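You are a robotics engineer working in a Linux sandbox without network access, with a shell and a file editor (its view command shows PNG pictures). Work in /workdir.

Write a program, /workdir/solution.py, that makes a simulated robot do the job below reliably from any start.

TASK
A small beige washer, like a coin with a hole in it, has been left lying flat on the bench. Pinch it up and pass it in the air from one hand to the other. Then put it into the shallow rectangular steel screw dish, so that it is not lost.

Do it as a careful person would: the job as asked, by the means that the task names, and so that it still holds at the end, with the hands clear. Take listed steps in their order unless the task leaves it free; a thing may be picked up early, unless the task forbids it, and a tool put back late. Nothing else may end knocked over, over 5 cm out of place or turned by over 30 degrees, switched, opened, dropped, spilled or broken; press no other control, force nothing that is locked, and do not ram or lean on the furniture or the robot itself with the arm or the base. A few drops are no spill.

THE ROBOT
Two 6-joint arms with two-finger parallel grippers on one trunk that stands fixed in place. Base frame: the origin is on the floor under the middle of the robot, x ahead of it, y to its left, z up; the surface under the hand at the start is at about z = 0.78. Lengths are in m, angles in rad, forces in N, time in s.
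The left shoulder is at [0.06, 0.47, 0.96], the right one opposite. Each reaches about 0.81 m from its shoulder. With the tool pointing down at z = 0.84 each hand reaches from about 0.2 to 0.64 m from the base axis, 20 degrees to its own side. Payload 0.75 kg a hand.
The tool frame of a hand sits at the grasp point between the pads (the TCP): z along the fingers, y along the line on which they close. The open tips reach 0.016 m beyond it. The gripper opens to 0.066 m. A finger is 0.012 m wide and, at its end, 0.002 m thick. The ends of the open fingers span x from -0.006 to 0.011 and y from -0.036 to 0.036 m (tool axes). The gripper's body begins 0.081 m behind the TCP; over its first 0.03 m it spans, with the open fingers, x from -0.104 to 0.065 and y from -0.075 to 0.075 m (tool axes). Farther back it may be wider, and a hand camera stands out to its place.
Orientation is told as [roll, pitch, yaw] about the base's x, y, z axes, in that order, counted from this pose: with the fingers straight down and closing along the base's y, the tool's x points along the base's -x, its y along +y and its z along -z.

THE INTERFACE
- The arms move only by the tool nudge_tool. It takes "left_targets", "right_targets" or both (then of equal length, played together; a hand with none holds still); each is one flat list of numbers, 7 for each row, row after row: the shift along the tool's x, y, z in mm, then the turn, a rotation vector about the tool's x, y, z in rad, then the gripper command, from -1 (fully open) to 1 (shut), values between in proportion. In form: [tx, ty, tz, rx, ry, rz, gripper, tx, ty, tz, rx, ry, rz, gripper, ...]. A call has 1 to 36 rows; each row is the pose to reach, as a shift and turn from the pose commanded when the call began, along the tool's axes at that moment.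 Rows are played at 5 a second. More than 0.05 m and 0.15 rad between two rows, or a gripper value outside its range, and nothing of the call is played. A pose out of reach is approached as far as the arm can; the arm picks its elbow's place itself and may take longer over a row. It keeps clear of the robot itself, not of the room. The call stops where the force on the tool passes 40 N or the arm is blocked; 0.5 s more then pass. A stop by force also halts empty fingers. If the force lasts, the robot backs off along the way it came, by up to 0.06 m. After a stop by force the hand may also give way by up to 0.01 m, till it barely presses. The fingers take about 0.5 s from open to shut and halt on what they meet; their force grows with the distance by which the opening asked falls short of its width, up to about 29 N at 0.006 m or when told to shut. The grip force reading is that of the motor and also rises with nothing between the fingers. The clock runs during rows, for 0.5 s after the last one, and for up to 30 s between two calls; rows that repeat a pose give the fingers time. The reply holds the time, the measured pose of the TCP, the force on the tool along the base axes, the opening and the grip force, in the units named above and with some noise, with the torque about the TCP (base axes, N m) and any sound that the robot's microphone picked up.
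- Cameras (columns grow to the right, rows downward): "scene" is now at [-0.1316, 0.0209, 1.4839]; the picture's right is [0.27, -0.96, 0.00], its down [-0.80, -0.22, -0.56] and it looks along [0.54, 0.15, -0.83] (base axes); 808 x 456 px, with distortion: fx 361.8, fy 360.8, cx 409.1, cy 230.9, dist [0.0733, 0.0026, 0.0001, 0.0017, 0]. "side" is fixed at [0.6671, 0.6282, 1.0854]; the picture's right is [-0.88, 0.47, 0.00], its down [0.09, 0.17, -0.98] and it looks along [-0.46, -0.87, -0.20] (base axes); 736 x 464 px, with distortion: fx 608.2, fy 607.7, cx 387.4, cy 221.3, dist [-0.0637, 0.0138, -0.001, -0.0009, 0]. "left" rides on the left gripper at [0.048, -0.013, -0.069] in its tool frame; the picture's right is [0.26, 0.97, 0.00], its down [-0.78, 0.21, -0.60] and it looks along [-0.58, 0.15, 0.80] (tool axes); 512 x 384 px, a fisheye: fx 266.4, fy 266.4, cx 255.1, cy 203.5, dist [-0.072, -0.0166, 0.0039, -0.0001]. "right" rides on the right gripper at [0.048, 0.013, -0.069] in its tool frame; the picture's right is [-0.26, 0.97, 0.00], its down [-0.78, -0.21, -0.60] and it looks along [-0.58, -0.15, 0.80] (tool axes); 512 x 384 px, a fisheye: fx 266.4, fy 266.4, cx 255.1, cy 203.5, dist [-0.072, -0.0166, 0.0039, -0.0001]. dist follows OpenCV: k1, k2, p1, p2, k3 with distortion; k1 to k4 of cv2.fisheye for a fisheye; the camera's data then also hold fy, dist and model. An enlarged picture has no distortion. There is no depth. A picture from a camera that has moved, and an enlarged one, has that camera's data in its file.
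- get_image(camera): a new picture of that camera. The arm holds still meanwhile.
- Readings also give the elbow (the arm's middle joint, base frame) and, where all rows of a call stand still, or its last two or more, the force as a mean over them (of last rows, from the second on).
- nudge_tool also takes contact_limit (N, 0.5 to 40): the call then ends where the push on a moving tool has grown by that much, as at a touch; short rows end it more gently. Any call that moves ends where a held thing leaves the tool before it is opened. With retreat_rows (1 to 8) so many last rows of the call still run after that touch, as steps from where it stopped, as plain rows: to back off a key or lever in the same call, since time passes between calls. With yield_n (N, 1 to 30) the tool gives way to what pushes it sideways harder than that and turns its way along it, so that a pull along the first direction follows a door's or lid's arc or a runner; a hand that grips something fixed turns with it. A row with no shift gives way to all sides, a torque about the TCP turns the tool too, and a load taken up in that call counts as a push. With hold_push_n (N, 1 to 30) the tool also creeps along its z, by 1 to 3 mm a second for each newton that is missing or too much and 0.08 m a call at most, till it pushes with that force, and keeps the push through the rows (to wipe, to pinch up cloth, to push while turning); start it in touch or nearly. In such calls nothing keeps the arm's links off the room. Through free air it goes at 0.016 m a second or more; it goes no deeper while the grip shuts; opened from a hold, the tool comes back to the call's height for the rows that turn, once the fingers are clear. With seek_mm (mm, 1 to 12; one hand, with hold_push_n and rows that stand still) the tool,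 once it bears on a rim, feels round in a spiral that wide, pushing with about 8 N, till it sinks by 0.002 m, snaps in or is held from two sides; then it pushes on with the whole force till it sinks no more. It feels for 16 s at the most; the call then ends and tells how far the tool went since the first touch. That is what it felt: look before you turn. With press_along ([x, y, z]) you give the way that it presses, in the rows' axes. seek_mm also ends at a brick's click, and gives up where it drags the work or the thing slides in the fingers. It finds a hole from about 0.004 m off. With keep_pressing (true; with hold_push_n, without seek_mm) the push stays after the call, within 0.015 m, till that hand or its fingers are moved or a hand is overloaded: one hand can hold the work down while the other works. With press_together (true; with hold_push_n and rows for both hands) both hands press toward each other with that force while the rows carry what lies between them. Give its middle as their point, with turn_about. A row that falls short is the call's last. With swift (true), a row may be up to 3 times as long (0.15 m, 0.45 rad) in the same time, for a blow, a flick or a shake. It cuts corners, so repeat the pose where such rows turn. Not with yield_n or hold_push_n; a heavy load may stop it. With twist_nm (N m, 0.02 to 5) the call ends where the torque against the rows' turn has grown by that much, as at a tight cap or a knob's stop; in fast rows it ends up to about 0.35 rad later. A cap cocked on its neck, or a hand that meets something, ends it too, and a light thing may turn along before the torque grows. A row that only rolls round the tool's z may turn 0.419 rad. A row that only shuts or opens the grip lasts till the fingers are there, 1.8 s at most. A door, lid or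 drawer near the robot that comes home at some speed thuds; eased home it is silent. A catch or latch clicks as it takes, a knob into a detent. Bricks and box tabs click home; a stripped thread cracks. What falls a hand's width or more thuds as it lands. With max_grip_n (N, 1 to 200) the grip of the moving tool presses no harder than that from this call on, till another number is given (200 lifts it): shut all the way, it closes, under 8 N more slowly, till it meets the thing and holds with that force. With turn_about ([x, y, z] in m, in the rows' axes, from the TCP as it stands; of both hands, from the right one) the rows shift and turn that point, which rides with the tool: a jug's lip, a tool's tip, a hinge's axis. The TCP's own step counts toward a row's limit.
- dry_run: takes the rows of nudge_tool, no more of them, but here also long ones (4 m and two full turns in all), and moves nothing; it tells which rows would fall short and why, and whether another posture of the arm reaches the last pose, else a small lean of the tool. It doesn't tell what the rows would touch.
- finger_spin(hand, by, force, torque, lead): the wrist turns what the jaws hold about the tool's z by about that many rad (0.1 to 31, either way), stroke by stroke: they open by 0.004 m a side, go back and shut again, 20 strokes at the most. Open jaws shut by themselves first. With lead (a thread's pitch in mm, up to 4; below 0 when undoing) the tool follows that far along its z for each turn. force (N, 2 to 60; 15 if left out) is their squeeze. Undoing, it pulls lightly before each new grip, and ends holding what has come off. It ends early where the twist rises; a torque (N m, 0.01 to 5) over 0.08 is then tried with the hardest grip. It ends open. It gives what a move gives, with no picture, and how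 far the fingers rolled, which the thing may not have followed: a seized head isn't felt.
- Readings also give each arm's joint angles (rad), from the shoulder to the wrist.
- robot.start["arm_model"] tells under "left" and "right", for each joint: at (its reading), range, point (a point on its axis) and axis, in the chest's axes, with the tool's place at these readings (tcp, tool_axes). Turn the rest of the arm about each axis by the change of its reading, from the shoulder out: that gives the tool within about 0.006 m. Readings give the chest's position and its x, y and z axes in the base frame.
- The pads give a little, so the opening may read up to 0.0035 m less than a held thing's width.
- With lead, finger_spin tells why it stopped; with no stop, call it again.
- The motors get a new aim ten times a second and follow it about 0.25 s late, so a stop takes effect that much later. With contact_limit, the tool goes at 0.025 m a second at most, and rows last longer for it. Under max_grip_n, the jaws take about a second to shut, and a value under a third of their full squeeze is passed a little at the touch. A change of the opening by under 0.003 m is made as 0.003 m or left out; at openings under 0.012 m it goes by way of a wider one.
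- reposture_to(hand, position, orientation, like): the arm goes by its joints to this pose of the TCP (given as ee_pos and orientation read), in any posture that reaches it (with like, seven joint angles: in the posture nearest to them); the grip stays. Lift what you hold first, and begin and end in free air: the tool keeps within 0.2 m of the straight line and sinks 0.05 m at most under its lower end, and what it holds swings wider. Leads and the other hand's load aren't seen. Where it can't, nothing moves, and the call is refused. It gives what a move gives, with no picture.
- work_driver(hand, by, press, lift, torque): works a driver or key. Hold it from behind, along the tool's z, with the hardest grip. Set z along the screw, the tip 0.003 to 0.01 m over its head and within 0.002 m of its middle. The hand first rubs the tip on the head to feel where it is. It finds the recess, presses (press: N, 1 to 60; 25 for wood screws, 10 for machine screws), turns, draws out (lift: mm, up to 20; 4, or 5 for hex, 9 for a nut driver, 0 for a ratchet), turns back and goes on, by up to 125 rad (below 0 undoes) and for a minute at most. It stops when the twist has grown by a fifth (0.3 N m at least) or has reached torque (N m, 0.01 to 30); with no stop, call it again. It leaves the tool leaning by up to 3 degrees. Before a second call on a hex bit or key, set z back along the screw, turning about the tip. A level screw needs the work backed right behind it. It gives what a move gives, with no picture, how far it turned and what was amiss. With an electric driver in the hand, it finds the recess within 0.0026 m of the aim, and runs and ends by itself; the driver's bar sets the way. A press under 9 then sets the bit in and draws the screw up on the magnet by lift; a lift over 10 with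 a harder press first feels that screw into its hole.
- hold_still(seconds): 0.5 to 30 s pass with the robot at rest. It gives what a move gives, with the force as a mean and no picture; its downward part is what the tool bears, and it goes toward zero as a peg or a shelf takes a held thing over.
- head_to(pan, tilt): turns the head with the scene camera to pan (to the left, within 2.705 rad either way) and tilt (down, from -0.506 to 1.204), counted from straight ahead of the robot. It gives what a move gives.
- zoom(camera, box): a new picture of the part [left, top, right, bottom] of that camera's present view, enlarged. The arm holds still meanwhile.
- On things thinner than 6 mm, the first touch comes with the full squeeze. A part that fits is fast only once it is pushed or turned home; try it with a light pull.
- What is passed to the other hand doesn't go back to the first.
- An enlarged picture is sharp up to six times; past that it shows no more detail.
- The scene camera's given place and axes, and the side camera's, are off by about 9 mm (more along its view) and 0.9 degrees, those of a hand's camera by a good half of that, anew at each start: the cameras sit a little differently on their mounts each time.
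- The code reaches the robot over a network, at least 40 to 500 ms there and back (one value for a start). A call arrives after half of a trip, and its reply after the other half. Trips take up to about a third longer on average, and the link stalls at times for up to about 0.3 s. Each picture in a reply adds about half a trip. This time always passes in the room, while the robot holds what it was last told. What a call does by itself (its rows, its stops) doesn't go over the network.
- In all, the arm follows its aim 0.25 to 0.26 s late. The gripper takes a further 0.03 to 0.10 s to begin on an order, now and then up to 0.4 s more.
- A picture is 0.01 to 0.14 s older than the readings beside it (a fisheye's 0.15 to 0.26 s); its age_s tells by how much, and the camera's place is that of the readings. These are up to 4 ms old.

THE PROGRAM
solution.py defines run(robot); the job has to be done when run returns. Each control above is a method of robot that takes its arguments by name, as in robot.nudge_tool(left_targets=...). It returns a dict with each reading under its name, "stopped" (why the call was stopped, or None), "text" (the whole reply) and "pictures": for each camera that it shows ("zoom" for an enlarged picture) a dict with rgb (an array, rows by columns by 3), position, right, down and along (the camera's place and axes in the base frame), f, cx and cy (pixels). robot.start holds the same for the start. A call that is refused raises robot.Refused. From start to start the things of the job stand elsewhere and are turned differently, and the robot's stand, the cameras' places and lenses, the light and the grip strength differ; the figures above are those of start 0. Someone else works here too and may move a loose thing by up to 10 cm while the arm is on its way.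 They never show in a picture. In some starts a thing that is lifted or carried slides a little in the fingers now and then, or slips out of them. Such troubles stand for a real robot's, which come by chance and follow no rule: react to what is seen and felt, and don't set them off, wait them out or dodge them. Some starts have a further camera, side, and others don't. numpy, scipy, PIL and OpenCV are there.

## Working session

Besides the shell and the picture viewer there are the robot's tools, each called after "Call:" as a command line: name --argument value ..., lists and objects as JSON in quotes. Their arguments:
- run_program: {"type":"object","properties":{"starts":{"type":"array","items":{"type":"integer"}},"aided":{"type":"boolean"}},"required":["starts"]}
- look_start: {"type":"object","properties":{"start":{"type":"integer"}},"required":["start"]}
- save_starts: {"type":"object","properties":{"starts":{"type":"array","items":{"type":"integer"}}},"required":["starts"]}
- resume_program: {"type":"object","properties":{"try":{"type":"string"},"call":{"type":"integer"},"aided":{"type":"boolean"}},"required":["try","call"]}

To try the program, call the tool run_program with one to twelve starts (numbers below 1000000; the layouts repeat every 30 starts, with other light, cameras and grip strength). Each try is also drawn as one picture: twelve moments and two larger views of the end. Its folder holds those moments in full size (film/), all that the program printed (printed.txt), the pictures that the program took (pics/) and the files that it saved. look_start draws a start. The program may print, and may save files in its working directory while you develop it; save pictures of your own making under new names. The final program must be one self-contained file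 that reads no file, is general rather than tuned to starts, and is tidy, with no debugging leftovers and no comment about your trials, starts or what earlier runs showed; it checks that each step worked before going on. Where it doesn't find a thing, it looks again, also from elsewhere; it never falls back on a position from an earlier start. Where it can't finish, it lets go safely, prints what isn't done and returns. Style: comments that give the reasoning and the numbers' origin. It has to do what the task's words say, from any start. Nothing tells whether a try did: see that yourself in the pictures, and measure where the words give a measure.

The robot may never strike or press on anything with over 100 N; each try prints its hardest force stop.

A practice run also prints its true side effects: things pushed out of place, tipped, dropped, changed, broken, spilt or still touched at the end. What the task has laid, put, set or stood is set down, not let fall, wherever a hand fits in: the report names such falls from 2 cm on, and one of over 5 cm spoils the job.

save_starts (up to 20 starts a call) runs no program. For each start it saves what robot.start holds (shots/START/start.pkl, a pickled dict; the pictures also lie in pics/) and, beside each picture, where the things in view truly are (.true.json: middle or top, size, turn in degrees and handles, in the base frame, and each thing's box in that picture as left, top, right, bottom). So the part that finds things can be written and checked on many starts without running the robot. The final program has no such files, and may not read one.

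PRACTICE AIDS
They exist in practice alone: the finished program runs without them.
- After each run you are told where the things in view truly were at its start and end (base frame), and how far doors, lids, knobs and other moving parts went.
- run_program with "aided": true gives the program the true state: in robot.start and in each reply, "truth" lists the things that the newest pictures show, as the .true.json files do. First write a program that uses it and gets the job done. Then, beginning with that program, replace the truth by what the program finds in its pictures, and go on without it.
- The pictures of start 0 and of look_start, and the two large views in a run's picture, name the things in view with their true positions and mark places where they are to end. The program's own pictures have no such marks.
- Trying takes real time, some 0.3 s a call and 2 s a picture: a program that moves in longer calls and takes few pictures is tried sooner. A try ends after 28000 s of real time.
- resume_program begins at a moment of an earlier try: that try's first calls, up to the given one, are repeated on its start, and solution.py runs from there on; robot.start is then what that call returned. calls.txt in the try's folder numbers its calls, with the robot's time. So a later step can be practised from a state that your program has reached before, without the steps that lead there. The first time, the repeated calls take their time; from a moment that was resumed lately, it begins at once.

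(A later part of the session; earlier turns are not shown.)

Call:
run_program --starts '[31,32,33,37,38,39,43,45,48,58]'

```text
start 31: the program ran to its end; ended at 146 s after 73 calls; force stops 0; side effects: none; picture: runs/017_start31/film.png
truly, at the start (base frame, m): washer middle [0.385, -0.109, 0.781], turned -84.0 degrees; screw dish top [0.49, 0.0, 0.783], turned -90.0 degrees; fan rotor middle [0.397, -0.26, 0.885], turned to -0.0 degrees (shut 0.0, open 360.0); fume fan middle [0.4, -0.26, 0.867], turned -90.0 degrees; black test lead middle [0.349, 0.189, 0.789]; battery middle [0.3, 0.012, 0.787], turned -10.0 degrees; fume fan switch middle [0.359, -0.215, 0.802], turned to -12.0 degrees (shut -12.0, open 12.0); scorched fuse middle [0.321, -0.13, 0.783], turned -60.0 degrees; battery middle [0.3, -0.062, 0.787], turned 5.0 degrees; screw dish middle [0.49, 0.0, 0.787], turned -90.0 degrees; fume fan plug middle [0.44, -0.403, 0.88], turned 180.0 degrees; red test lead middle [0.317, 0.319, 0.793]; black test probe middle [0.511, 0.26, 0.785], turned -148.0 degrees; black meter plug middle [0.338, 0.358, 0.812], turned -84.0 degrees; fork terminal middle [0.46, 0.292, 0.785], turned -90.0 degrees; red meter plug middle [0.351, 0.359, 0.812], turned -84.0 degrees
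truly, at the end (base frame, m): washer middle [0.505, 0.001, 0.785], turned 6.0 degrees; screw dish top [0.49, 0.0, 0.783], turned -90.0 degrees; fan rotor middle [0.397, -0.26, 0.885], turned to -0.0 degrees (shut 0.0, open 360.0); fume fan plug middle [0.44, -0.403, 0.88], turned 180.0 degrees; black meter plug middle [0.338, 0.358, 0.812], turned -84.0 degrees; fume fan middle [0.4, -0.26, 0.867], turned -90.0 degrees; red meter plug middle [0.351, 0.359, 0.812], turned -84.0 degrees; red test lead middle [0.317, 0.319, 0.793]; fume fan switch middle [0.359, -0.215, 0.802], turned to -12.0 degrees (shut -12.0, open 12.0); multimeter dial middle [0.381, 0.388, 0.81], turned to 0.0 degrees (shut 0.0, open 324.0); black test lead middle [0.349, 0.189, 0.789]; red test probe middle [0.391, 0.435, 0.81], turned -91.0 degrees; multimeter middle [0.386, 0.389, 0.794], turned -84.0 degrees; fume fan cord middle [0.429, -0.37, 0.802]; scorched fuse middle [0.321, -0.13, 0.783], turned -60.0 degrees; fork terminal middle [0.46, 0.292, 0.785], turned -90.0 degrees
truly, parts that move: fan rotor turns from 0 (shut) to 360 (open) degrees: -0 at the start, -0 to -0 on the way, -0 at the end; fume fan switch turns from -12 (shut) to 12 (open) degrees: -12 at the start, -12 to -12 on the way, -12 at the end; multimeter dial turns from 0 (shut) to 324 (open) degrees: 0 at the start, 0 to 0 on the way, 0 at the end; bench power supply switch turns from -12 (shut) to 12 (open) degrees: -12 at the start, -12 to -12 on the way, -12 at the end; voltage dial turns from 0 (shut) to 270 (open) degrees: 0 at the start, 0 to 0 on the way, 0 at the end; soldering station switch turns from -12 (shut) to 12 (open) degrees: -12 at the start, -12 to -12 on the way, -12 at the end
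Done: the washer was passed from hand to hand and lies in the dish.

start 32: the program ran to its end; ended at 157 s after 78 calls; force stops 0; side effects: none; picture: runs/017_start32/film.png
truly, at the start (base frame, m): washer middle [0.379, 0.011, 0.781], turned -48.0 degrees; screw dish top [0.49, 0.0, 0.783], turned -90.0 degrees; fan rotor middle [0.397, -0.26, 0.885], turned to -0.0 degrees (shut 0.0, open 360.0); fume fan switch middle [0.359, -0.215, 0.802], turned to -12.0 degrees (shut -12.0, open 12.0); scorched fuse middle [0.321, -0.13, 0.783], turned -60.0 degrees; fume fan middle [0.4, -0.26, 0.867], turned -90.0 degrees; battery middle [0.3, -0.062, 0.787], turned 5.0 degrees; battery middle [0.3, 0.012, 0.787], turned -10.0 degrees; screw dish middle [0.49, 0.0, 0.787], turned -90.0 degrees; black test lead middle [0.349, 0.189, 0.789]; fume fan plug middle [0.44, -0.403, 0.88], turned 180.0 degrees; bench power supply switch middle [0.564, -0.224, 0.814], turned to -12.0 degrees (shut -12.0, open 12.0); fume fan cord middle [0.429, -0.37, 0.802]; voltage dial middle [0.556, -0.278, 0.813], turned to 0.0 degrees (shut 0.0, open 270.0); red test lead middle [0.317, 0.319, 0.793]; black meter plug middle [0.338, 0.358, 0.812], turned -84.0 degrees
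truly, at the end (base frame, m): washer middle [0.651, 0.162, 0.788], turned -53.0 degrees; screw dish top [0.49, 0.0, 0.783], turned -90.0 degrees; fan rotor middle [0.397, -0.26, 0.885], turned to -0.0 degrees (shut 0.0, open 360.0); fume fan middle [0.4, -0.26, 0.867], turned -90.0 degrees; black meter plug middle [0.338, 0.358, 0.812], turned -84.0 degrees; fume fan plug middle [0.44, -0.403, 0.88], turned 180.0 degrees; red meter plug middle [0.351, 0.359, 0.812], turned -84.0 degrees; red test lead middle [0.317, 0.319, 0.793]; fume fan switch middle [0.359, -0.215, 0.802], turned to -12.0 degrees (shut -12.0, open 12.0); multimeter dial middle [0.381, 0.388, 0.81], turned to 0.0 degrees (shut 0.0, open 324.0); red test probe middle [0.391, 0.435, 0.81], turned -91.0 degrees; multimeter middle [0.386, 0.389, 0.794], turned -84.0 degrees; black test lead middle [0.349, 0.189, 0.789]; fume fan cord middle [0.429, -0.37, 0.802]; scorched fuse middle [0.321, -0.13, 0.783], turned -60.0 degrees; fork terminal middle [0.46, 0.292, 0.785], turned -90.0 degrees
truly, parts that move: fan rotor turns from 0 (shut) to 360 (open) degrees: -0 at the start, -0 to -0 on the way, -0 at the end; fume fan switch turns from -12 (shut) to 12 (open) degrees: -12 at the start, -12 to -12 on the way, -12 at the end; bench power supply switch turns from -12 (shut) to 12 (open) degrees: -12 at the start, -12 to -12 on the way, -12 at the end; voltage dial turns from 0 (shut) to 270 (open) degrees: 0 at the start, 0 to 0 on the way, 0 at the end; multimeter dial turns from 0 (shut) to 324 (open) degrees: 0 at the start, 0 to 0 on the way, 0 at the end; lighter lever slides from 0 (shut) to 3 (open) mm: -0 at the start, -0 to -0 on the way, -0 at the end
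Setback: the dish has been moved.
Done: the washer was passed from hand to hand and lies in the dish.

start 33: the program ran to its end; ended at 136 s after 75 calls; force stops 0; side effects: none; picture: runs/017_start33/film.png
truly, at the start (base frame, m): washer middle [0.354, -0.065, 0.781], turned 173.0 degrees; screw dish top [0.49, 0.0, 0.783], turned -90.0 degrees; fan rotor middle [0.397, -0.26, 0.885], turned to -0.0 degrees (shut 0.0, open 360.0); fume fan middle [0.4, -0.26, 0.867], turned -90.0 degrees; black test lead middle [0.349, 0.189, 0.789]; battery middle [0.3, 0.012, 0.787], turned -10.0 degrees; fume fan switch middle [0.359, -0.215, 0.802], turned to -12.0 degrees (shut -12.0, open 12.0); scorched fuse middle [0.321, -0.13, 0.783], turned -60.0 degrees; battery middle [0.3, -0.062, 0.787], turned 5.0 degrees; fume fan plug middle [0.44, -0.403, 0.88], turned 180.0 degrees; red test lead middle [0.317, 0.319, 0.793]; black meter plug middle [0.338, 0.358, 0.812], turned -84.0 degrees; red meter plug middle [0.351, 0.359, 0.812], turned -84.0 degrees; screw dish middle [0.49, 0.0, 0.787], turned -90.0 degrees; fume fan cord middle [0.429, -0.37, 0.802]; bench power supply switch middle [0.564, -0.224, 0.814], turned to -12.0 degrees (shut -12.0, open 12.0)
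truly, at the end (base frame, m): washer middle [0.491, -0.012, 0.785], turned -116.0 degrees; screw dish top [0.489, -0.002, 0.783], turned -90.0 degrees; fan rotor middle [0.397, -0.26, 0.885], turned to -0.0 degrees (shut 0.0, open 360.0); black meter plug middle [0.338, 0.358, 0.812], turned -84.0 degrees; red meter plug middle [0.351, 0.359, 0.812], turned -84.0 degrees; fume fan plug middle [0.44, -0.403, 0.88], turned 180.0 degrees; fume fan middle [0.4, -0.26, 0.867], turned -90.0 degrees; red test lead middle [0.317, 0.319, 0.793]; multimeter dial middle [0.381, 0.388, 0.81], turned to 0.0 degrees (shut 0.0, open 324.0); fume fan switch middle [0.359, -0.215, 0.802], turned to -12.0 degrees (shut -12.0, open 12.0); red test probe middle [0.391, 0.435, 0.81], turned -91.0 degrees; multimeter middle [0.386, 0.389, 0.794], turned -84.0 degrees; black test lead middle [0.349, 0.189, 0.789]; fume fan cord middle [0.429, -0.37, 0.802]; scorched fuse middle [0.321, -0.13, 0.783], turned -60.0 degrees; fork terminal middle [0.46, 0.292, 0.785], turned -90.0 degrees
truly, parts that move: fan rotor turns from 0 (shut) to 360 (open) degrees: -0 at the start, -0 to -0 on the way, -0 at the end; fume fan switch turns from -12 (shut) to 12 (open) degrees: -12 at the start, -12 to -12 on the way, -12 at the end; bench power supply switch turns from -12 (shut) to 12 (open) degrees: -12 at the start, -12 to -12 on the way, -12 at the end; multimeter dial turns from 0 (shut) to 324 (open) degrees: 0 at the start, 0 to 0 on the way, 0 at the end; voltage dial turns from 0 (shut) to 270 (open) degrees: 0 at the start, 0 to 0 on the way, 0 at the end; soldering station switch turns from -12 (shut) to 12 (open) degrees: -12 at the start, -12 to -12 on the way, -12 at the end
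Done: the washer was passed from hand to hand and lies in the dish.

start 37: the program ran to its end; ended at 178 s after 76 calls; force stops 0; side effects: none; picture: runs/017_start37/film.png
truly, at the start (base frame, m): washer middle [0.415, -0.041, 0.781], turned -82.0 degrees; screw dish top [0.49, 0.0, 0.783], turned -90.0 degrees; fan rotor middle [0.397, -0.26, 0.885], turned to -0.0 degrees (shut 0.0, open 360.0); black test lead middle [0.349, 0.189, 0.789]; fume fan middle [0.4, -0.26, 0.867], turned -90.0 degrees; fume fan switch middle [0.359, -0.215, 0.802], turned to -12.0 degrees (shut -12.0, open 12.0); scorched fuse middle [0.321, -0.13, 0.783], turned -60.0 degrees; battery middle [0.3, 0.012, 0.787], turned -10.0 degrees; battery middle [0.3, -0.062, 0.787], turned 5.0 degrees; red test lead middle [0.317, 0.319, 0.793]; black meter plug middle [0.338, 0.358, 0.812], turned -84.0 degrees; red meter plug middle [0.351, 0.359, 0.812], turned -84.0 degrees; fume fan plug middle [0.44, -0.403, 0.88], turned 180.0 degrees; fork terminal middle [0.46, 0.292, 0.785], turned -90.0 degrees; black test probe middle [0.511, 0.26, 0.785], turned -148.0 degrees; multimeter dial middle [0.381, 0.388, 0.81], turned to 0.0 degrees (shut 0.0, open 324.0)
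truly, at the end (base frame, m): washer middle [0.492, -0.008, 0.785], turned 10.0 degrees; screw dish top [0.49, -0.001, 0.783], turned -90.0 degrees; fan rotor middle [0.397, -0.26, 0.885], turned to -0.0 degrees (shut 0.0, open 360.0); black meter plug middle [0.338, 0.358, 0.812], turned -84.0 degrees; red meter plug middle [0.351, 0.359, 0.812], turned -84.0 degrees; fume fan middle [0.4, -0.26, 0.867], turned -90.0 degrees; fume fan plug middle [0.44, -0.403, 0.88], turned 180.0 degrees; red test lead middle [0.317, 0.319, 0.793]; multimeter dial middle [0.381, 0.388, 0.81], turned to 0.0 degrees (shut 0.0, open 324.0); fume fan switch middle [0.359, -0.215, 0.802], turned to -12.0 degrees (shut -12.0, open 12.0); red test probe middle [0.391, 0.435, 0.81], turned -91.0 degrees; multimeter middle [0.386, 0.389, 0.794], turned -84.0 degrees; black test lead middle [0.349, 0.189, 0.789]; fume fan cord middle [0.429, -0.37, 0.802]; scorched fuse middle [0.321, -0.13, 0.783], turned -60.0 degrees; fork terminal middle [0.46, 0.292, 0.785], turned -90.0 degrees
truly, parts that move: fan rotor turns from 0 (shut) to 360 (open) degrees: -0 at the start, -0 to -0 on the way, -0 at the end; fume fan switch turns from -12 (shut) to 12 (open) degrees: -12 at the start, -12 to -12 on the way, -12 at the end; multimeter dial turns from 0 (shut) to 324 (open) degrees: 0 at the start, 0 to 0 on the way, 0 at the end; bench power supply switch turns from -12 (shut) to 12 (open) degrees: -12 at the start, -12 to -12 on the way, -12 at the end; voltage dial turns from 0 (shut) to 270 (open) degrees: 0 at the start, 0 to 0 on the way, 0 at the end; soldering station switch turns from -12 (shut) to 12 (open) degrees: -12 at the start, -12 to -12 on the way, -12 at the end
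Done: the washer was passed from hand to hand and lies in the dish.

start 38: the program ran to its end; ended at 143 s after 75 calls; force stops 0; side effects: none; picture: runs/017_start38/film.png
truly, at the start (base frame, m): washer middle [0.398, 0.063, 0.781], turned -97.0 degrees; screw dish top [0.49, 0.05, 0.783], turned -90.0 degrees; fan rotor middle [0.397, -0.21, 0.885], turned to -0.0 degrees (shut 0.0, open 360.0); fume fan middle [0.4, -0.21, 0.867], turned -90.0 degrees; fume fan switch middle [0.359, -0.165, 0.802], turned to -12.0 degrees (shut -12.0, open 12.0); scorched fuse middle [0.321, -0.08, 0.783], turned -60.0 degrees; battery middle [0.3, -0.012, 0.787], turned 5.0 degrees; battery middle [0.3, 0.062, 0.787], turned -10.0 degrees; fume fan plug middle [0.44, -0.353, 0.88], turned 180.0 degrees; bench power supply switch middle [0.564, -0.174, 0.814], turned to -12.0 degrees (shut -12.0, open 12.0); screw dish middle [0.49, 0.05, 0.787], turned -90.0 degrees; fume fan cord middle [0.429, -0.32, 0.802]; voltage dial middle [0.556, -0.228, 0.813], turned to 0.0 degrees (shut 0.0, open 270.0); black test lead middle [0.349, 0.239, 0.789]; bench power supply middle [0.622, -0.21, 0.835], turned -90.0 degrees; red test lead middle [0.317, 0.369, 0.793]
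truly, at the end (base frame, m): washer middle [0.496, 0.043, 0.785], turned -133.0 degrees; screw dish top [0.49, 0.049, 0.783], turned -90.0 degrees; fan rotor middle [0.397, -0.21, 0.885], turned to -0.0 degrees (shut 0.0, open 360.0); fume fan plug middle [0.44, -0.353, 0.88], turned 180.0 degrees; black meter plug middle [0.338, 0.408, 0.812], turned -84.0 degrees; fume fan middle [0.4, -0.21, 0.867], turned -90.0 degrees; red meter plug middle [0.351, 0.409, 0.812], turned -84.0 degrees; red test lead middle [0.317, 0.369, 0.793]; black test lead middle [0.349, 0.239, 0.789]; multimeter dial middle [0.381, 0.438, 0.81], turned to 0.0 degrees (shut 0.0, open 324.0); fume fan switch middle [0.359, -0.165, 0.802], turned to -12.0 degrees (shut -12.0, open 12.0); fume fan cord middle [0.429, -0.32, 0.802]; multimeter middle [0.386, 0.439, 0.794], turned -84.0 degrees; red test probe middle [0.391, 0.485, 0.81], turned -91.0 degrees; fork terminal middle [0.46, 0.342, 0.785], turned -90.0 degrees; scorched fuse middle [0.321, -0.08, 0.783], turned -60.0 degrees
truly, parts that move: fan rotor turns from 0 (shut) to 360 (open) degrees: -0 at the start, -0 to -0 on the way, -0 at the end; fume fan switch turns from -12 (shut) to 12 (open) degrees: -12 at the start, -12 to -12 on the way, -12 at the end; bench power supply switch turns from -12 (shut) to 12 (open) degrees: -12 at the start, -12 to -12 on the way, -12 at the end; voltage dial turns from 0 (shut) to 270 (open) degrees: 0 at the start, 0 to 0 on the way, 0 at the end; multimeter dial turns from 0 (shut) to 324 (open) degrees: 0 at the start, 0 to 0 on the way, 0 at the end; soldering station switch turns from -12 (shut) to 12 (open) degrees: -12 at the start, -12 to -12 on the way, -12 at the end; temperature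 dial turns from 0 (shut) to 270 (open) degrees: 0 at the start, 0 to 0 on the way, 0 at the end
Done: the washer was passed from hand to hand and lies in the dish.

start 39: the program ran to its end; ended at 142 s after 78 calls; force stops 0; side effects: none; picture: runs/017_start39/film.png
truly, at the start (base frame, m): washer middle [0.476, 0.105, 0.781], turned 6.0 degrees; screw dish top [0.49, 0.0, 0.783], turned -90.0 degrees; fan rotor middle [0.397, -0.26, 0.885], turned to -0.0 degrees (shut 0.0, open 360.0); battery middle [0.3, -0.062, 0.787], turned 5.0 degrees; scorched fuse middle [0.321, -0.13, 0.783], turned -60.0 degrees; black test lead middle [0.349, 0.189, 0.789]; fume fan switch middle [0.359, -0.215, 0.802], turned to -12.0 degrees (shut -12.0, open 12.0); fume fan middle [0.4, -0.26, 0.867], turned -90.0 degrees; battery middle [0.3, 0.012, 0.787], turned -10.0 degrees; screw dish middle [0.49, 0.0, 0.787], turned -90.0 degrees; red test lead middle [0.317, 0.319, 0.793]; black meter plug middle [0.338, 0.358, 0.812], turned -84.0 degrees; red meter plug middle [0.351, 0.359, 0.812], turned -84.0 degrees; fork terminal middle [0.46, 0.292, 0.785], turned -90.0 degrees; black test probe middle [0.511, 0.26, 0.785], turned -148.0 degrees; bench power supply switch middle [0.564, -0.224, 0.814], turned to -12.0 degrees (shut -12.0, open 12.0)
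truly, at the end (base frame, m): washer middle [0.497, 0.006, 0.785], turned -88.0 degrees; screw dish top [0.491, -0.001, 0.783], turned -90.0 degrees; fan rotor middle [0.397, -0.26, 0.885], turned to -0.0 degrees (shut 0.0, open 360.0); black meter plug middle [0.338, 0.358, 0.812], turned -84.0 degrees; fume fan plug middle [0.44, -0.403, 0.88], turned -180.0 degrees; red meter plug middle [0.351, 0.359, 0.812], turned -84.0 degrees; fume fan middle [0.4, -0.26, 0.867], turned -90.0 degrees; red test lead middle [0.317, 0.319, 0.793]; multimeter dial middle [0.381, 0.388, 0.81], turned to 0.0 degrees (shut 0.0, open 324.0); fume fan switch middle [0.359, -0.215, 0.802], turned to -12.0 degrees (shut -12.0, open 12.0); black test lead middle [0.349, 0.189, 0.789]; red test probe middle [0.391, 0.435, 0.81], turned -91.0 degrees; multimeter middle [0.386, 0.389, 0.794], turned -84.0 degrees; fume fan cord middle [0.429, -0.37, 0.802]; scorched fuse middle [0.321, -0.13, 0.783], turned -60.0 degrees; fork terminal middle [0.46, 0.292, 0.785], turned -90.0 degrees
truly, parts that move: fan rotor turns from 0 (shut) to 360 (open) degrees: -0 at the start, -0 to -0 on the way, -0 at the end; fume fan switch turns from -12 (shut) to 12 (open) degrees: -12 at the start, -12 to -12 on the way, -12 at the end; bench power supply switch turns from -12 (shut) to 12 (open) degrees: -12 at the start, -12 to -12 on the way, -12 at the end; multimeter dial turns from 0 (shut) to 324 (open) degrees: 0 at the start, 0 to 0 on the way, 0 at the end; voltage dial turns from 0 (shut) to 270 (open) degrees: 0 at the start, 0 to 0 on the way, 0 at the end; lighter lever slides from 0 (shut) to 3 (open) mm: -0 at the start, -0 to -0 on the way, -0 at the end; soldering station switch turns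 from -12 (shut) to 12 (open) degrees: -12 at the start, -12 to -12 on the way, -12 at the end; temperature dial turns from 0 (shut) to 270 (open) degrees: 0 at the start, 0 to 0 on the way, 0 at the end
Done: the washer was passed from hand to hand and lies in the dish.

start 43: the program ran to its end; ended at 291 s after 124 calls; force stops 0; side effects: none; picture: runs/017_start43/film.png
truly, at the start (base frame, m): washer middle [0.347, -0.089, 0.781], turned -65.0 degrees; screw dish top [0.44, 0.05, 0.783], turned -90.0 degrees; fan rotor middle [0.347, -0.21, 0.885], turned to -0.0 degrees (shut 0.0, open 360.0); battery middle [0.25, 0.062, 0.787], turned -10.0 degrees; screw dish middle [0.44, 0.05, 0.787], turned -90.0 degrees; black test lead middle [0.299, 0.239, 0.789]; fume fan middle [0.35, -0.21, 0.867], turned -90.0 degrees; battery middle [0.25, -0.012, 0.787], turned 5.0 degrees; fume fan plug middle [0.39, -0.353, 0.88], turned 180.0 degrees; fume fan switch middle [0.309, -0.165, 0.802], turned to -12.0 degrees (shut -12.0, open 12.0); scorched fuse middle [0.271, -0.08, 0.783], turned -60.0 degrees; pliers middle [0.557, 0.185, 0.788], turned -98.0 degrees; black test probe middle [0.461, 0.31, 0.785], turned -148.0 degrees; fume fan cord middle [0.379, -0.32, 0.802]; fork terminal middle [0.41, 0.342, 0.785], turned -90.0 degrees; voltage dial middle [0.506, -0.228, 0.813], turned to 0.0 degrees (shut 0.0, open 270.0)
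truly, at the end (base frame, m): washer middle [0.437, -0.147, 0.781], turned 19.0 degrees; screw dish top [0.44, 0.05, 0.783], turned -90.0 degrees; fan rotor middle [0.347, -0.21, 0.885], turned to -0.0 degrees (shut 0.0, open 360.0); fume fan plug middle [0.39, -0.353, 0.88], turned 180.0 degrees; fume fan middle [0.35, -0.21, 0.867], turned -90.0 degrees; black meter plug middle [0.288, 0.408, 0.812], turned -84.0 degrees; red meter plug middle [0.301, 0.409, 0.812], turned -84.0 degrees; red test lead middle [0.267, 0.369, 0.793]; black test lead middle [0.299, 0.239, 0.789]; fume fan cord middle [0.379, -0.32, 0.802]; fume fan switch middle [0.309, -0.165, 0.802], turned to -12.0 degrees (shut -12.0, open 12.0); multimeter dial middle [0.331, 0.438, 0.81], turned to 0.0 degrees (shut 0.0, open 324.0); multimeter middle [0.336, 0.439, 0.794], turned -84.0 degrees; red test probe middle [0.341, 0.485, 0.81], turned -91.0 degrees; fork terminal middle [0.41, 0.342, 0.785], turned -90.0 degrees; black test probe middle [0.461, 0.31, 0.785], turned -148.0 degrees
truly, parts that move: fan rotor turns from 0 (shut) to 360 (open) degrees: -0 at the start, -0 to -0 on the way, -0 at the end; fume fan switch turns from -12 (shut) to 12 (open) degrees: -12 at the start, -12 to -12 on the way, -12 at the end; voltage dial turns from 0 (shut) to 270 (open) degrees: 0 at the start, 0 to 0 on the way, 0 at the end; bench power supply switch turns from -12 (shut) to 12 (open) degrees: -12 at the start, -12 to -12 on the way, -12 at the end; multimeter dial turns from 0 (shut) to 324 (open) degrees: 0 at the start, 0 to 0 on the way, 0 at the end; temperature dial turns from 0 (shut) to 270 (open) degrees: 0 at the start, 0 to 0 on the way, 0 at the end; soldering station switch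 turns from -12 (shut) to 12 (open) degrees: -12 at the start, -12 to -12 on the way, -12 at the end; lighter lever slides from 0 (shut) to 3 (open) mm: -0 at the start, -0 to -0 on the way, -0 at the end
Setback: the washer is no longer where it was.
Setback: the left arm didn't finish its move (stopped in row 4 (left hand): the held thing left the tool; the commanded pose is now the measured one).
Setback: there is no clear way for the right arm.
Setback: there is no clear way for the right arm.
Setback: there is no clear way for the right arm.
Setback: there is no clear way for the right arm.
Setback: the washer is no longer where it was.
Setback: no hand can get at the washer.
Setback: no hand can get at the washer.
Setback: no hand can get at the washer.
Not done: the washer wasn't passed from hand to hand.

start 45: the program ran to its end; ended at 138 s after 74 calls; force stops 0; side effects: none; picture: runs/017_start45/film.png
truly, at the start (base frame, m): washer middle [0.318, -0.05, 0.781], turned 161.0 degrees; screw dish top [0.44, -0.05, 0.783], turned -90.0 degrees; fan rotor middle [0.347, -0.31, 0.885], turned to -0.0 degrees (shut 0.0, open 360.0); black test lead middle [0.299, 0.139, 0.789]; fume fan middle [0.35, -0.31, 0.867], turned -90.0 degrees; battery middle [0.25, -0.038, 0.787], turned -10.0 degrees; fume fan switch middle [0.309, -0.265, 0.802], turned to -12.0 degrees (shut -12.0, open 12.0); red test lead middle [0.267, 0.269, 0.793]; scorched fuse middle [0.271, -0.18, 0.783], turned -60.0 degrees; battery middle [0.25, -0.112, 0.787], turned 5.0 degrees; black meter plug middle [0.288, 0.308, 0.812], turned -84.0 degrees; red meter plug middle [0.301, 0.309, 0.812], turned -84.0 degrees; fork terminal middle [0.41, 0.242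, 0.785], turned -90.0 degrees; black test probe middle [0.461, 0.21, 0.785], turned -148.0 degrees; multimeter dial middle [0.331, 0.338, 0.81], turned to 0.0 degrees (shut 0.0, open 324.0); screw dish middle [0.44, -0.05, 0.787], turned -90.0 degrees
truly, at the end (base frame, m): washer middle [0.43, -0.043, 0.785], turned 78.0 degrees; screw dish top [0.44, -0.05, 0.783], turned -90.0 degrees; fan rotor middle [0.347, -0.31, 0.885], turned to -0.0 degrees (shut 0.0, open 360.0); fume fan middle [0.35, -0.31, 0.867], turned -90.0 degrees; black meter plug middle [0.288, 0.308, 0.812], turned -84.0 degrees; red meter plug middle [0.301, 0.309, 0.812], turned -84.0 degrees; fume fan plug middle [0.39, -0.453, 0.88], turned 180.0 degrees; fume fan switch middle [0.309, -0.265, 0.802], turned to -12.0 degrees (shut -12.0, open 12.0); multimeter dial middle [0.331, 0.338, 0.81], turned to 0.0 degrees (shut 0.0, open 324.0); red test lead middle [0.267, 0.269, 0.793]; red test probe middle [0.341, 0.385, 0.81], turned -91.0 degrees; multimeter middle [0.336, 0.339, 0.794], turned -84.0 degrees; scorched fuse middle [0.271, -0.18, 0.783], turned -60.0 degrees; fume fan cord middle [0.379, -0.42, 0.802]; black test lead middle [0.299, 0.139, 0.789]; fork terminal middle [0.41, 0.242, 0.785], turned -90.0 degrees
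truly, parts that move: fan rotor turns from 0 (shut) to 360 (open) degrees: -0 at the start, -0 to -0 on the way, -0 at the end; fume fan switch turns from -12 (shut) to 12 (open) degrees: -12 at the start, -12 to -12 on the way, -12 at the end; multimeter dial turns from 0 (shut) to 324 (open) degrees: 0 at the start, 0 to 0 on the way, 0 at the end; bench power supply switch turns from -12 (shut) to 12 (open) degrees: -12 at the start, -12 to -12 on the way, -12 at the end; voltage dial turns from 0 (shut) to 270 (open) degrees: 0 at the start, 0 to 0 on the way, 0 at the end; soldering station switch turns from -12 (shut) to 12 (open) degrees: -12 at the start, -12 to -12 on the way, -12 at the end
Done: the washer was passed from hand to hand and lies in the dish.

start 48: the program ran to its end; ended at 137 s after 76 calls; force stops 0; side effects: none; picture: runs/017_start48/film.png
truly, at the start (base frame, m): washer middle [0.46, 0.079, 0.781], turned 90.0 degrees; screw dish top [0.49, -0.05, 0.783], turned -90.0 degrees; battery middle [0.3, -0.112, 0.787], turned 5.0 degrees; fan rotor middle [0.397, -0.31, 0.885], turned to -0.0 degrees (shut 0.0, open 360.0); scorched fuse middle [0.321, -0.18, 0.783], turned -60.0 degrees; battery middle [0.3, -0.038, 0.787], turned -10.0 degrees; fume fan switch middle [0.359, -0.265, 0.802], turned to -12.0 degrees (shut -12.0, open 12.0); black test lead middle [0.349, 0.139, 0.789]; fume fan middle [0.4, -0.31, 0.867], turned -90.0 degrees; red test lead middle [0.317, 0.269, 0.793]; screw dish middle [0.49, -0.05, 0.787], turned -90.0 degrees; black meter plug middle [0.338, 0.308, 0.812], turned -84.0 degrees; red meter plug middle [0.351, 0.309, 0.812], turned -84.0 degrees; fork terminal middle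 [0.46, 0.242, 0.785], turned -90.0 degrees; black test probe middle [0.511, 0.21, 0.785], turned -148.0 degrees; multimeter dial middle [0.381, 0.338, 0.81], turned to 0.0 degrees (shut 0.0, open 324.0)
truly, at the end (base frame, m): washer middle [0.489, -0.045, 0.785], turned 162.0 degrees; screw dish top [0.49, -0.049, 0.783], turned -90.0 degrees; fan rotor middle [0.397, -0.31, 0.885], turned to -0.0 degrees (shut 0.0, open 360.0); black meter plug middle [0.338, 0.308, 0.812], turned -84.0 degrees; fume fan middle [0.4, -0.31, 0.867], turned -90.0 degrees; red meter plug middle [0.351, 0.309, 0.812], turned -84.0 degrees; fume fan switch middle [0.359, -0.265, 0.802], turned to -12.0 degrees (shut -12.0, open 12.0); red test lead middle [0.317, 0.269, 0.793]; multimeter dial middle [0.381, 0.338, 0.81], turned to 0.0 degrees (shut 0.0, open 324.0); fume fan plug middle [0.44, -0.453, 0.88], turned -180.0 degrees; red test probe middle [0.391, 0.385, 0.81], turned -91.0 degrees; multimeter middle [0.386, 0.339, 0.794], turned -84.0 degrees; scorched fuse middle [0.321, -0.18, 0.783], turned -60.0 degrees; black test lead middle [0.349, 0.139, 0.789]; battery middle [0.3, -0.112, 0.787], turned 5.0 degrees; fume fan cord middle [0.429, -0.42, 0.802]
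truly, parts that move: fan rotor turns from 0 (shut) to 360 (open) degrees: -0 at the start, -0 to -0 on the way, -0 at the end; fume fan switch turns from -12 (shut) to 12 (open) degrees: -12 at the start, -12 to -12 on the way, -12 at the end; multimeter dial turns from 0 (shut) to 324 (open) degrees: 0 at the start, 0 to 0 on the way, 0 at the end; bench power supply switch turns from -12 (shut) to 12 (open) degrees: -12 at the start, -12 to -12 on the way, -12 at the end; soldering station switch turns from -12 (shut) to 12 (open) degrees: -12 at the start, -12 to -12 on the way, -12 at the end
Done: the washer was passed from hand to hand and lies in the dish.

start 58: the program ran to its end; ended at 160 s after 86 calls; force stops 0; side effects: none; picture: runs/017_start58/film.png
truly, at the start (base frame, m): washer middle [0.349, -0.137, 0.781], turned 75.0 degrees; screw dish top [0.49, -0.05, 0.783], turned -90.0 degrees; black test lead middle [0.349, 0.139, 0.789]; fan rotor middle [0.397, -0.31, 0.885], turned to -0.0 degrees (shut 0.0, open 360.0); battery middle [0.3, -0.038, 0.787], turned -10.0 degrees; fume fan middle [0.4, -0.31, 0.867], turned -90.0 degrees; battery middle [0.3, -0.112, 0.787], turned 5.0 degrees; red test lead middle [0.317, 0.269, 0.793]; screw dish middle [0.49, -0.05, 0.787], turned -90.0 degrees; fume fan switch middle [0.359, -0.265, 0.802], turned to -12.0 degrees (shut -12.0, open 12.0); black test probe middle [0.511, 0.21, 0.785], turned -148.0 degrees; black meter plug middle [0.338, 0.308, 0.812], turned -84.0 degrees; red meter plug middle [0.351, 0.309, 0.812], turned -84.0 degrees; fork terminal middle [0.46, 0.242, 0.785], turned -90.0 degrees; scorched fuse middle [0.321, -0.18, 0.783], turned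 -60.0 degrees; multimeter dial middle [0.381, 0.338, 0.81], turned to 0.0 degrees (shut 0.0, open 324.0)
truly, at the end (base frame, m): washer middle [0.499, -0.055, 0.785], turned -153.0 degrees; screw dish top [0.492, -0.049, 0.783], turned -90.0 degrees; fan rotor middle [0.397, -0.31, 0.885], turned to -0.0 degrees (shut 0.0, open 360.0); black meter plug middle [0.338, 0.308, 0.812], turned -84.0 degrees; red meter plug middle [0.351, 0.309, 0.812], turned -84.0 degrees; fume fan middle [0.4, -0.31, 0.867], turned -90.0 degrees; red test lead middle [0.317, 0.269, 0.793]; multimeter dial middle [0.381, 0.338, 0.81], turned to 0.0 degrees (shut 0.0, open 324.0); fume fan switch middle [0.359, -0.265, 0.802], turned to -12.0 degrees (shut -12.0, open 12.0); fume fan plug middle [0.44, -0.453, 0.88], turned 180.0 degrees; red test probe middle [0.391, 0.385, 0.81], turned -91.0 degrees; multimeter middle [0.386, 0.339, 0.794], turned -84.0 degrees; scorched fuse middle [0.321, -0.18, 0.783], turned -60.0 degrees; black test lead middle [0.349, 0.139, 0.789]; fume fan cord middle [0.429, -0.42, 0.802]; battery middle [0.3, -0.112, 0.787], turned 5.0 degrees
truly, parts that move: fan rotor turns from 0 (shut) to 360 (open) degrees: -0 at the start, -0 to -0 on the way, -0 at the end; fume fan switch turns from -12 (shut) to 12 (open) degrees: -12 at the start, -12 to -12 on the way, -12 at the end; multimeter dial turns from 0 (shut) to 324 (open) degrees: 0 at the start, 0 to 0 on the way, 0 at the end; bench power supply switch turns from -12 (shut) to 12 (open) degrees: -12 at the start, -12 to -12 on the way, -12 at the end; voltage dial turns from 0 (shut) to 270 (open) degrees: 0 at the start, 0 to 0 on the way, 0 at the end; temperature dial turns from 0 (shut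) to 270 (open) degrees: 0 at the start, 0 to 0 on the way, 0 at the end; soldering station switch turns from -12 (shut) to 12 (open) degrees: -12 at the start, -12 to -12 on the way, -12 at the end
Setback: the washer is no longer where it was.
Done: the washer was passed from hand to hand and lies in the dish.
```

```bash
cd /workdir; ls; ls runs | tail -15; wc -l src/*.py; ./brief.sh 017_start32; ./brief.sh 017_start43
```

```text
a1.py
a10.py
a11.py
a2.py
a3.py
a4.py
a5.py
a6.py
a7.py
a8.py
a9.py
brief.sh
build.sh
camX.pkl
dev.py
e1.py
e2.py
e3.py
e4.py
ed.py
kin.py
ld.py
lib.py
m1.py
mont.py
pics
runs
scen.py
sheet.py
shots
show.py
showdish.py
solution.py
src
src_v1
src_v2
src_v3
start0
summ.py
t1.py
t_dish.py
t_dish2.py
t_dish3.py
t_fit.py
t_kin.py
t_plan.py
t_right.py
t_ring.py
t_surv.py
t_tips.py
tr.py
v
vis0.py
xlib.py
016_start21
016_start22
016_start24
016_start26
016_start29
017_start31
017_start32
017_start33
017_start37
017_start38
017_start39
017_start43
017_start45
017_start48
017_start58
  181 src/10_base.py
   74 src/20_tips.py
  154 src/30_washer.py
   95 src/40_dish.py
  265 src/50_hand.py
  175 src/60_plan.py
  418 src/70_job.py
 1362 total
== runs/017_start32
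5:S1.56/0.54 0.56 27:L[1.7 0.8 0.7] 10 49:M[ 1.3 -0.0 0.1] D0.60 d0.07 64:SETBACK the dish has been moved D0.45 d0.33 d0.34 down-28 d0.32
== runs/017_start43
5:S1.38/0.51 0.81 23:SETBACK the washer is no longer where it was 28:S1.45/0.49 0.81 40:L[-0.6 -0.6 -0.0] -40 47:STOP stopped in row 4 (left hand): the held thing left the tool; the c 47:SETBACK the left arm didn't finish its move (stopped in row 4 (left ha 48:retake left True [ 0.2 58.5 0.1 -6.9 2.9 5. ] 49:retake right True [ 0.6 25.3 0.1 -1.1 -0.2 0. ] 53:S1.11/0.48 0.80 54:SETBACK there is no clear way for the right arm 57:S0.94/0.51 0.81 58:SETBACK there is no clear way for the right arm 61:S0.74/0.47 0.80 63:S0.83/0.74 0.85 65:SETBACK there is no clear way for the right arm 68:S0.71/0.48 0.79 70:S0.71/0.65 0.79 72:S0.71/0.65 0.87 74:S0.71/0.65 0.87 77:S0.71/0.65 0.87 79:S0.71/0.65 0.87 81:SETBACK there is no clear way for the right arm 84:S0.56/0.51 0.82 86:S0.56/0.54 0.82 88:S0.56/0.56 0.88 90:S0.56/0.56 0.88 93:S0.62/0.56 0.88 95:S0.62/0.56 0.88 99:SETBACK the washer is no longer where it was 103:S0.55/0.54 0.79 105:S0.70/0.58 0.79 107:S1.05/0.70 0.79 107:SETBACK no hand can get at the washer 111:S0.52/0.49 0.81 113:S0.58/0.55 0.81 115:S0.84/0.58 0.81 115:SETBACK no hand can get at the washer 119:S0.58/0.51 0.81 121:S0.58/0.58 0.81 123:S0.83/0.58 0.81 123:SETBACK no hand can get at the washer
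```

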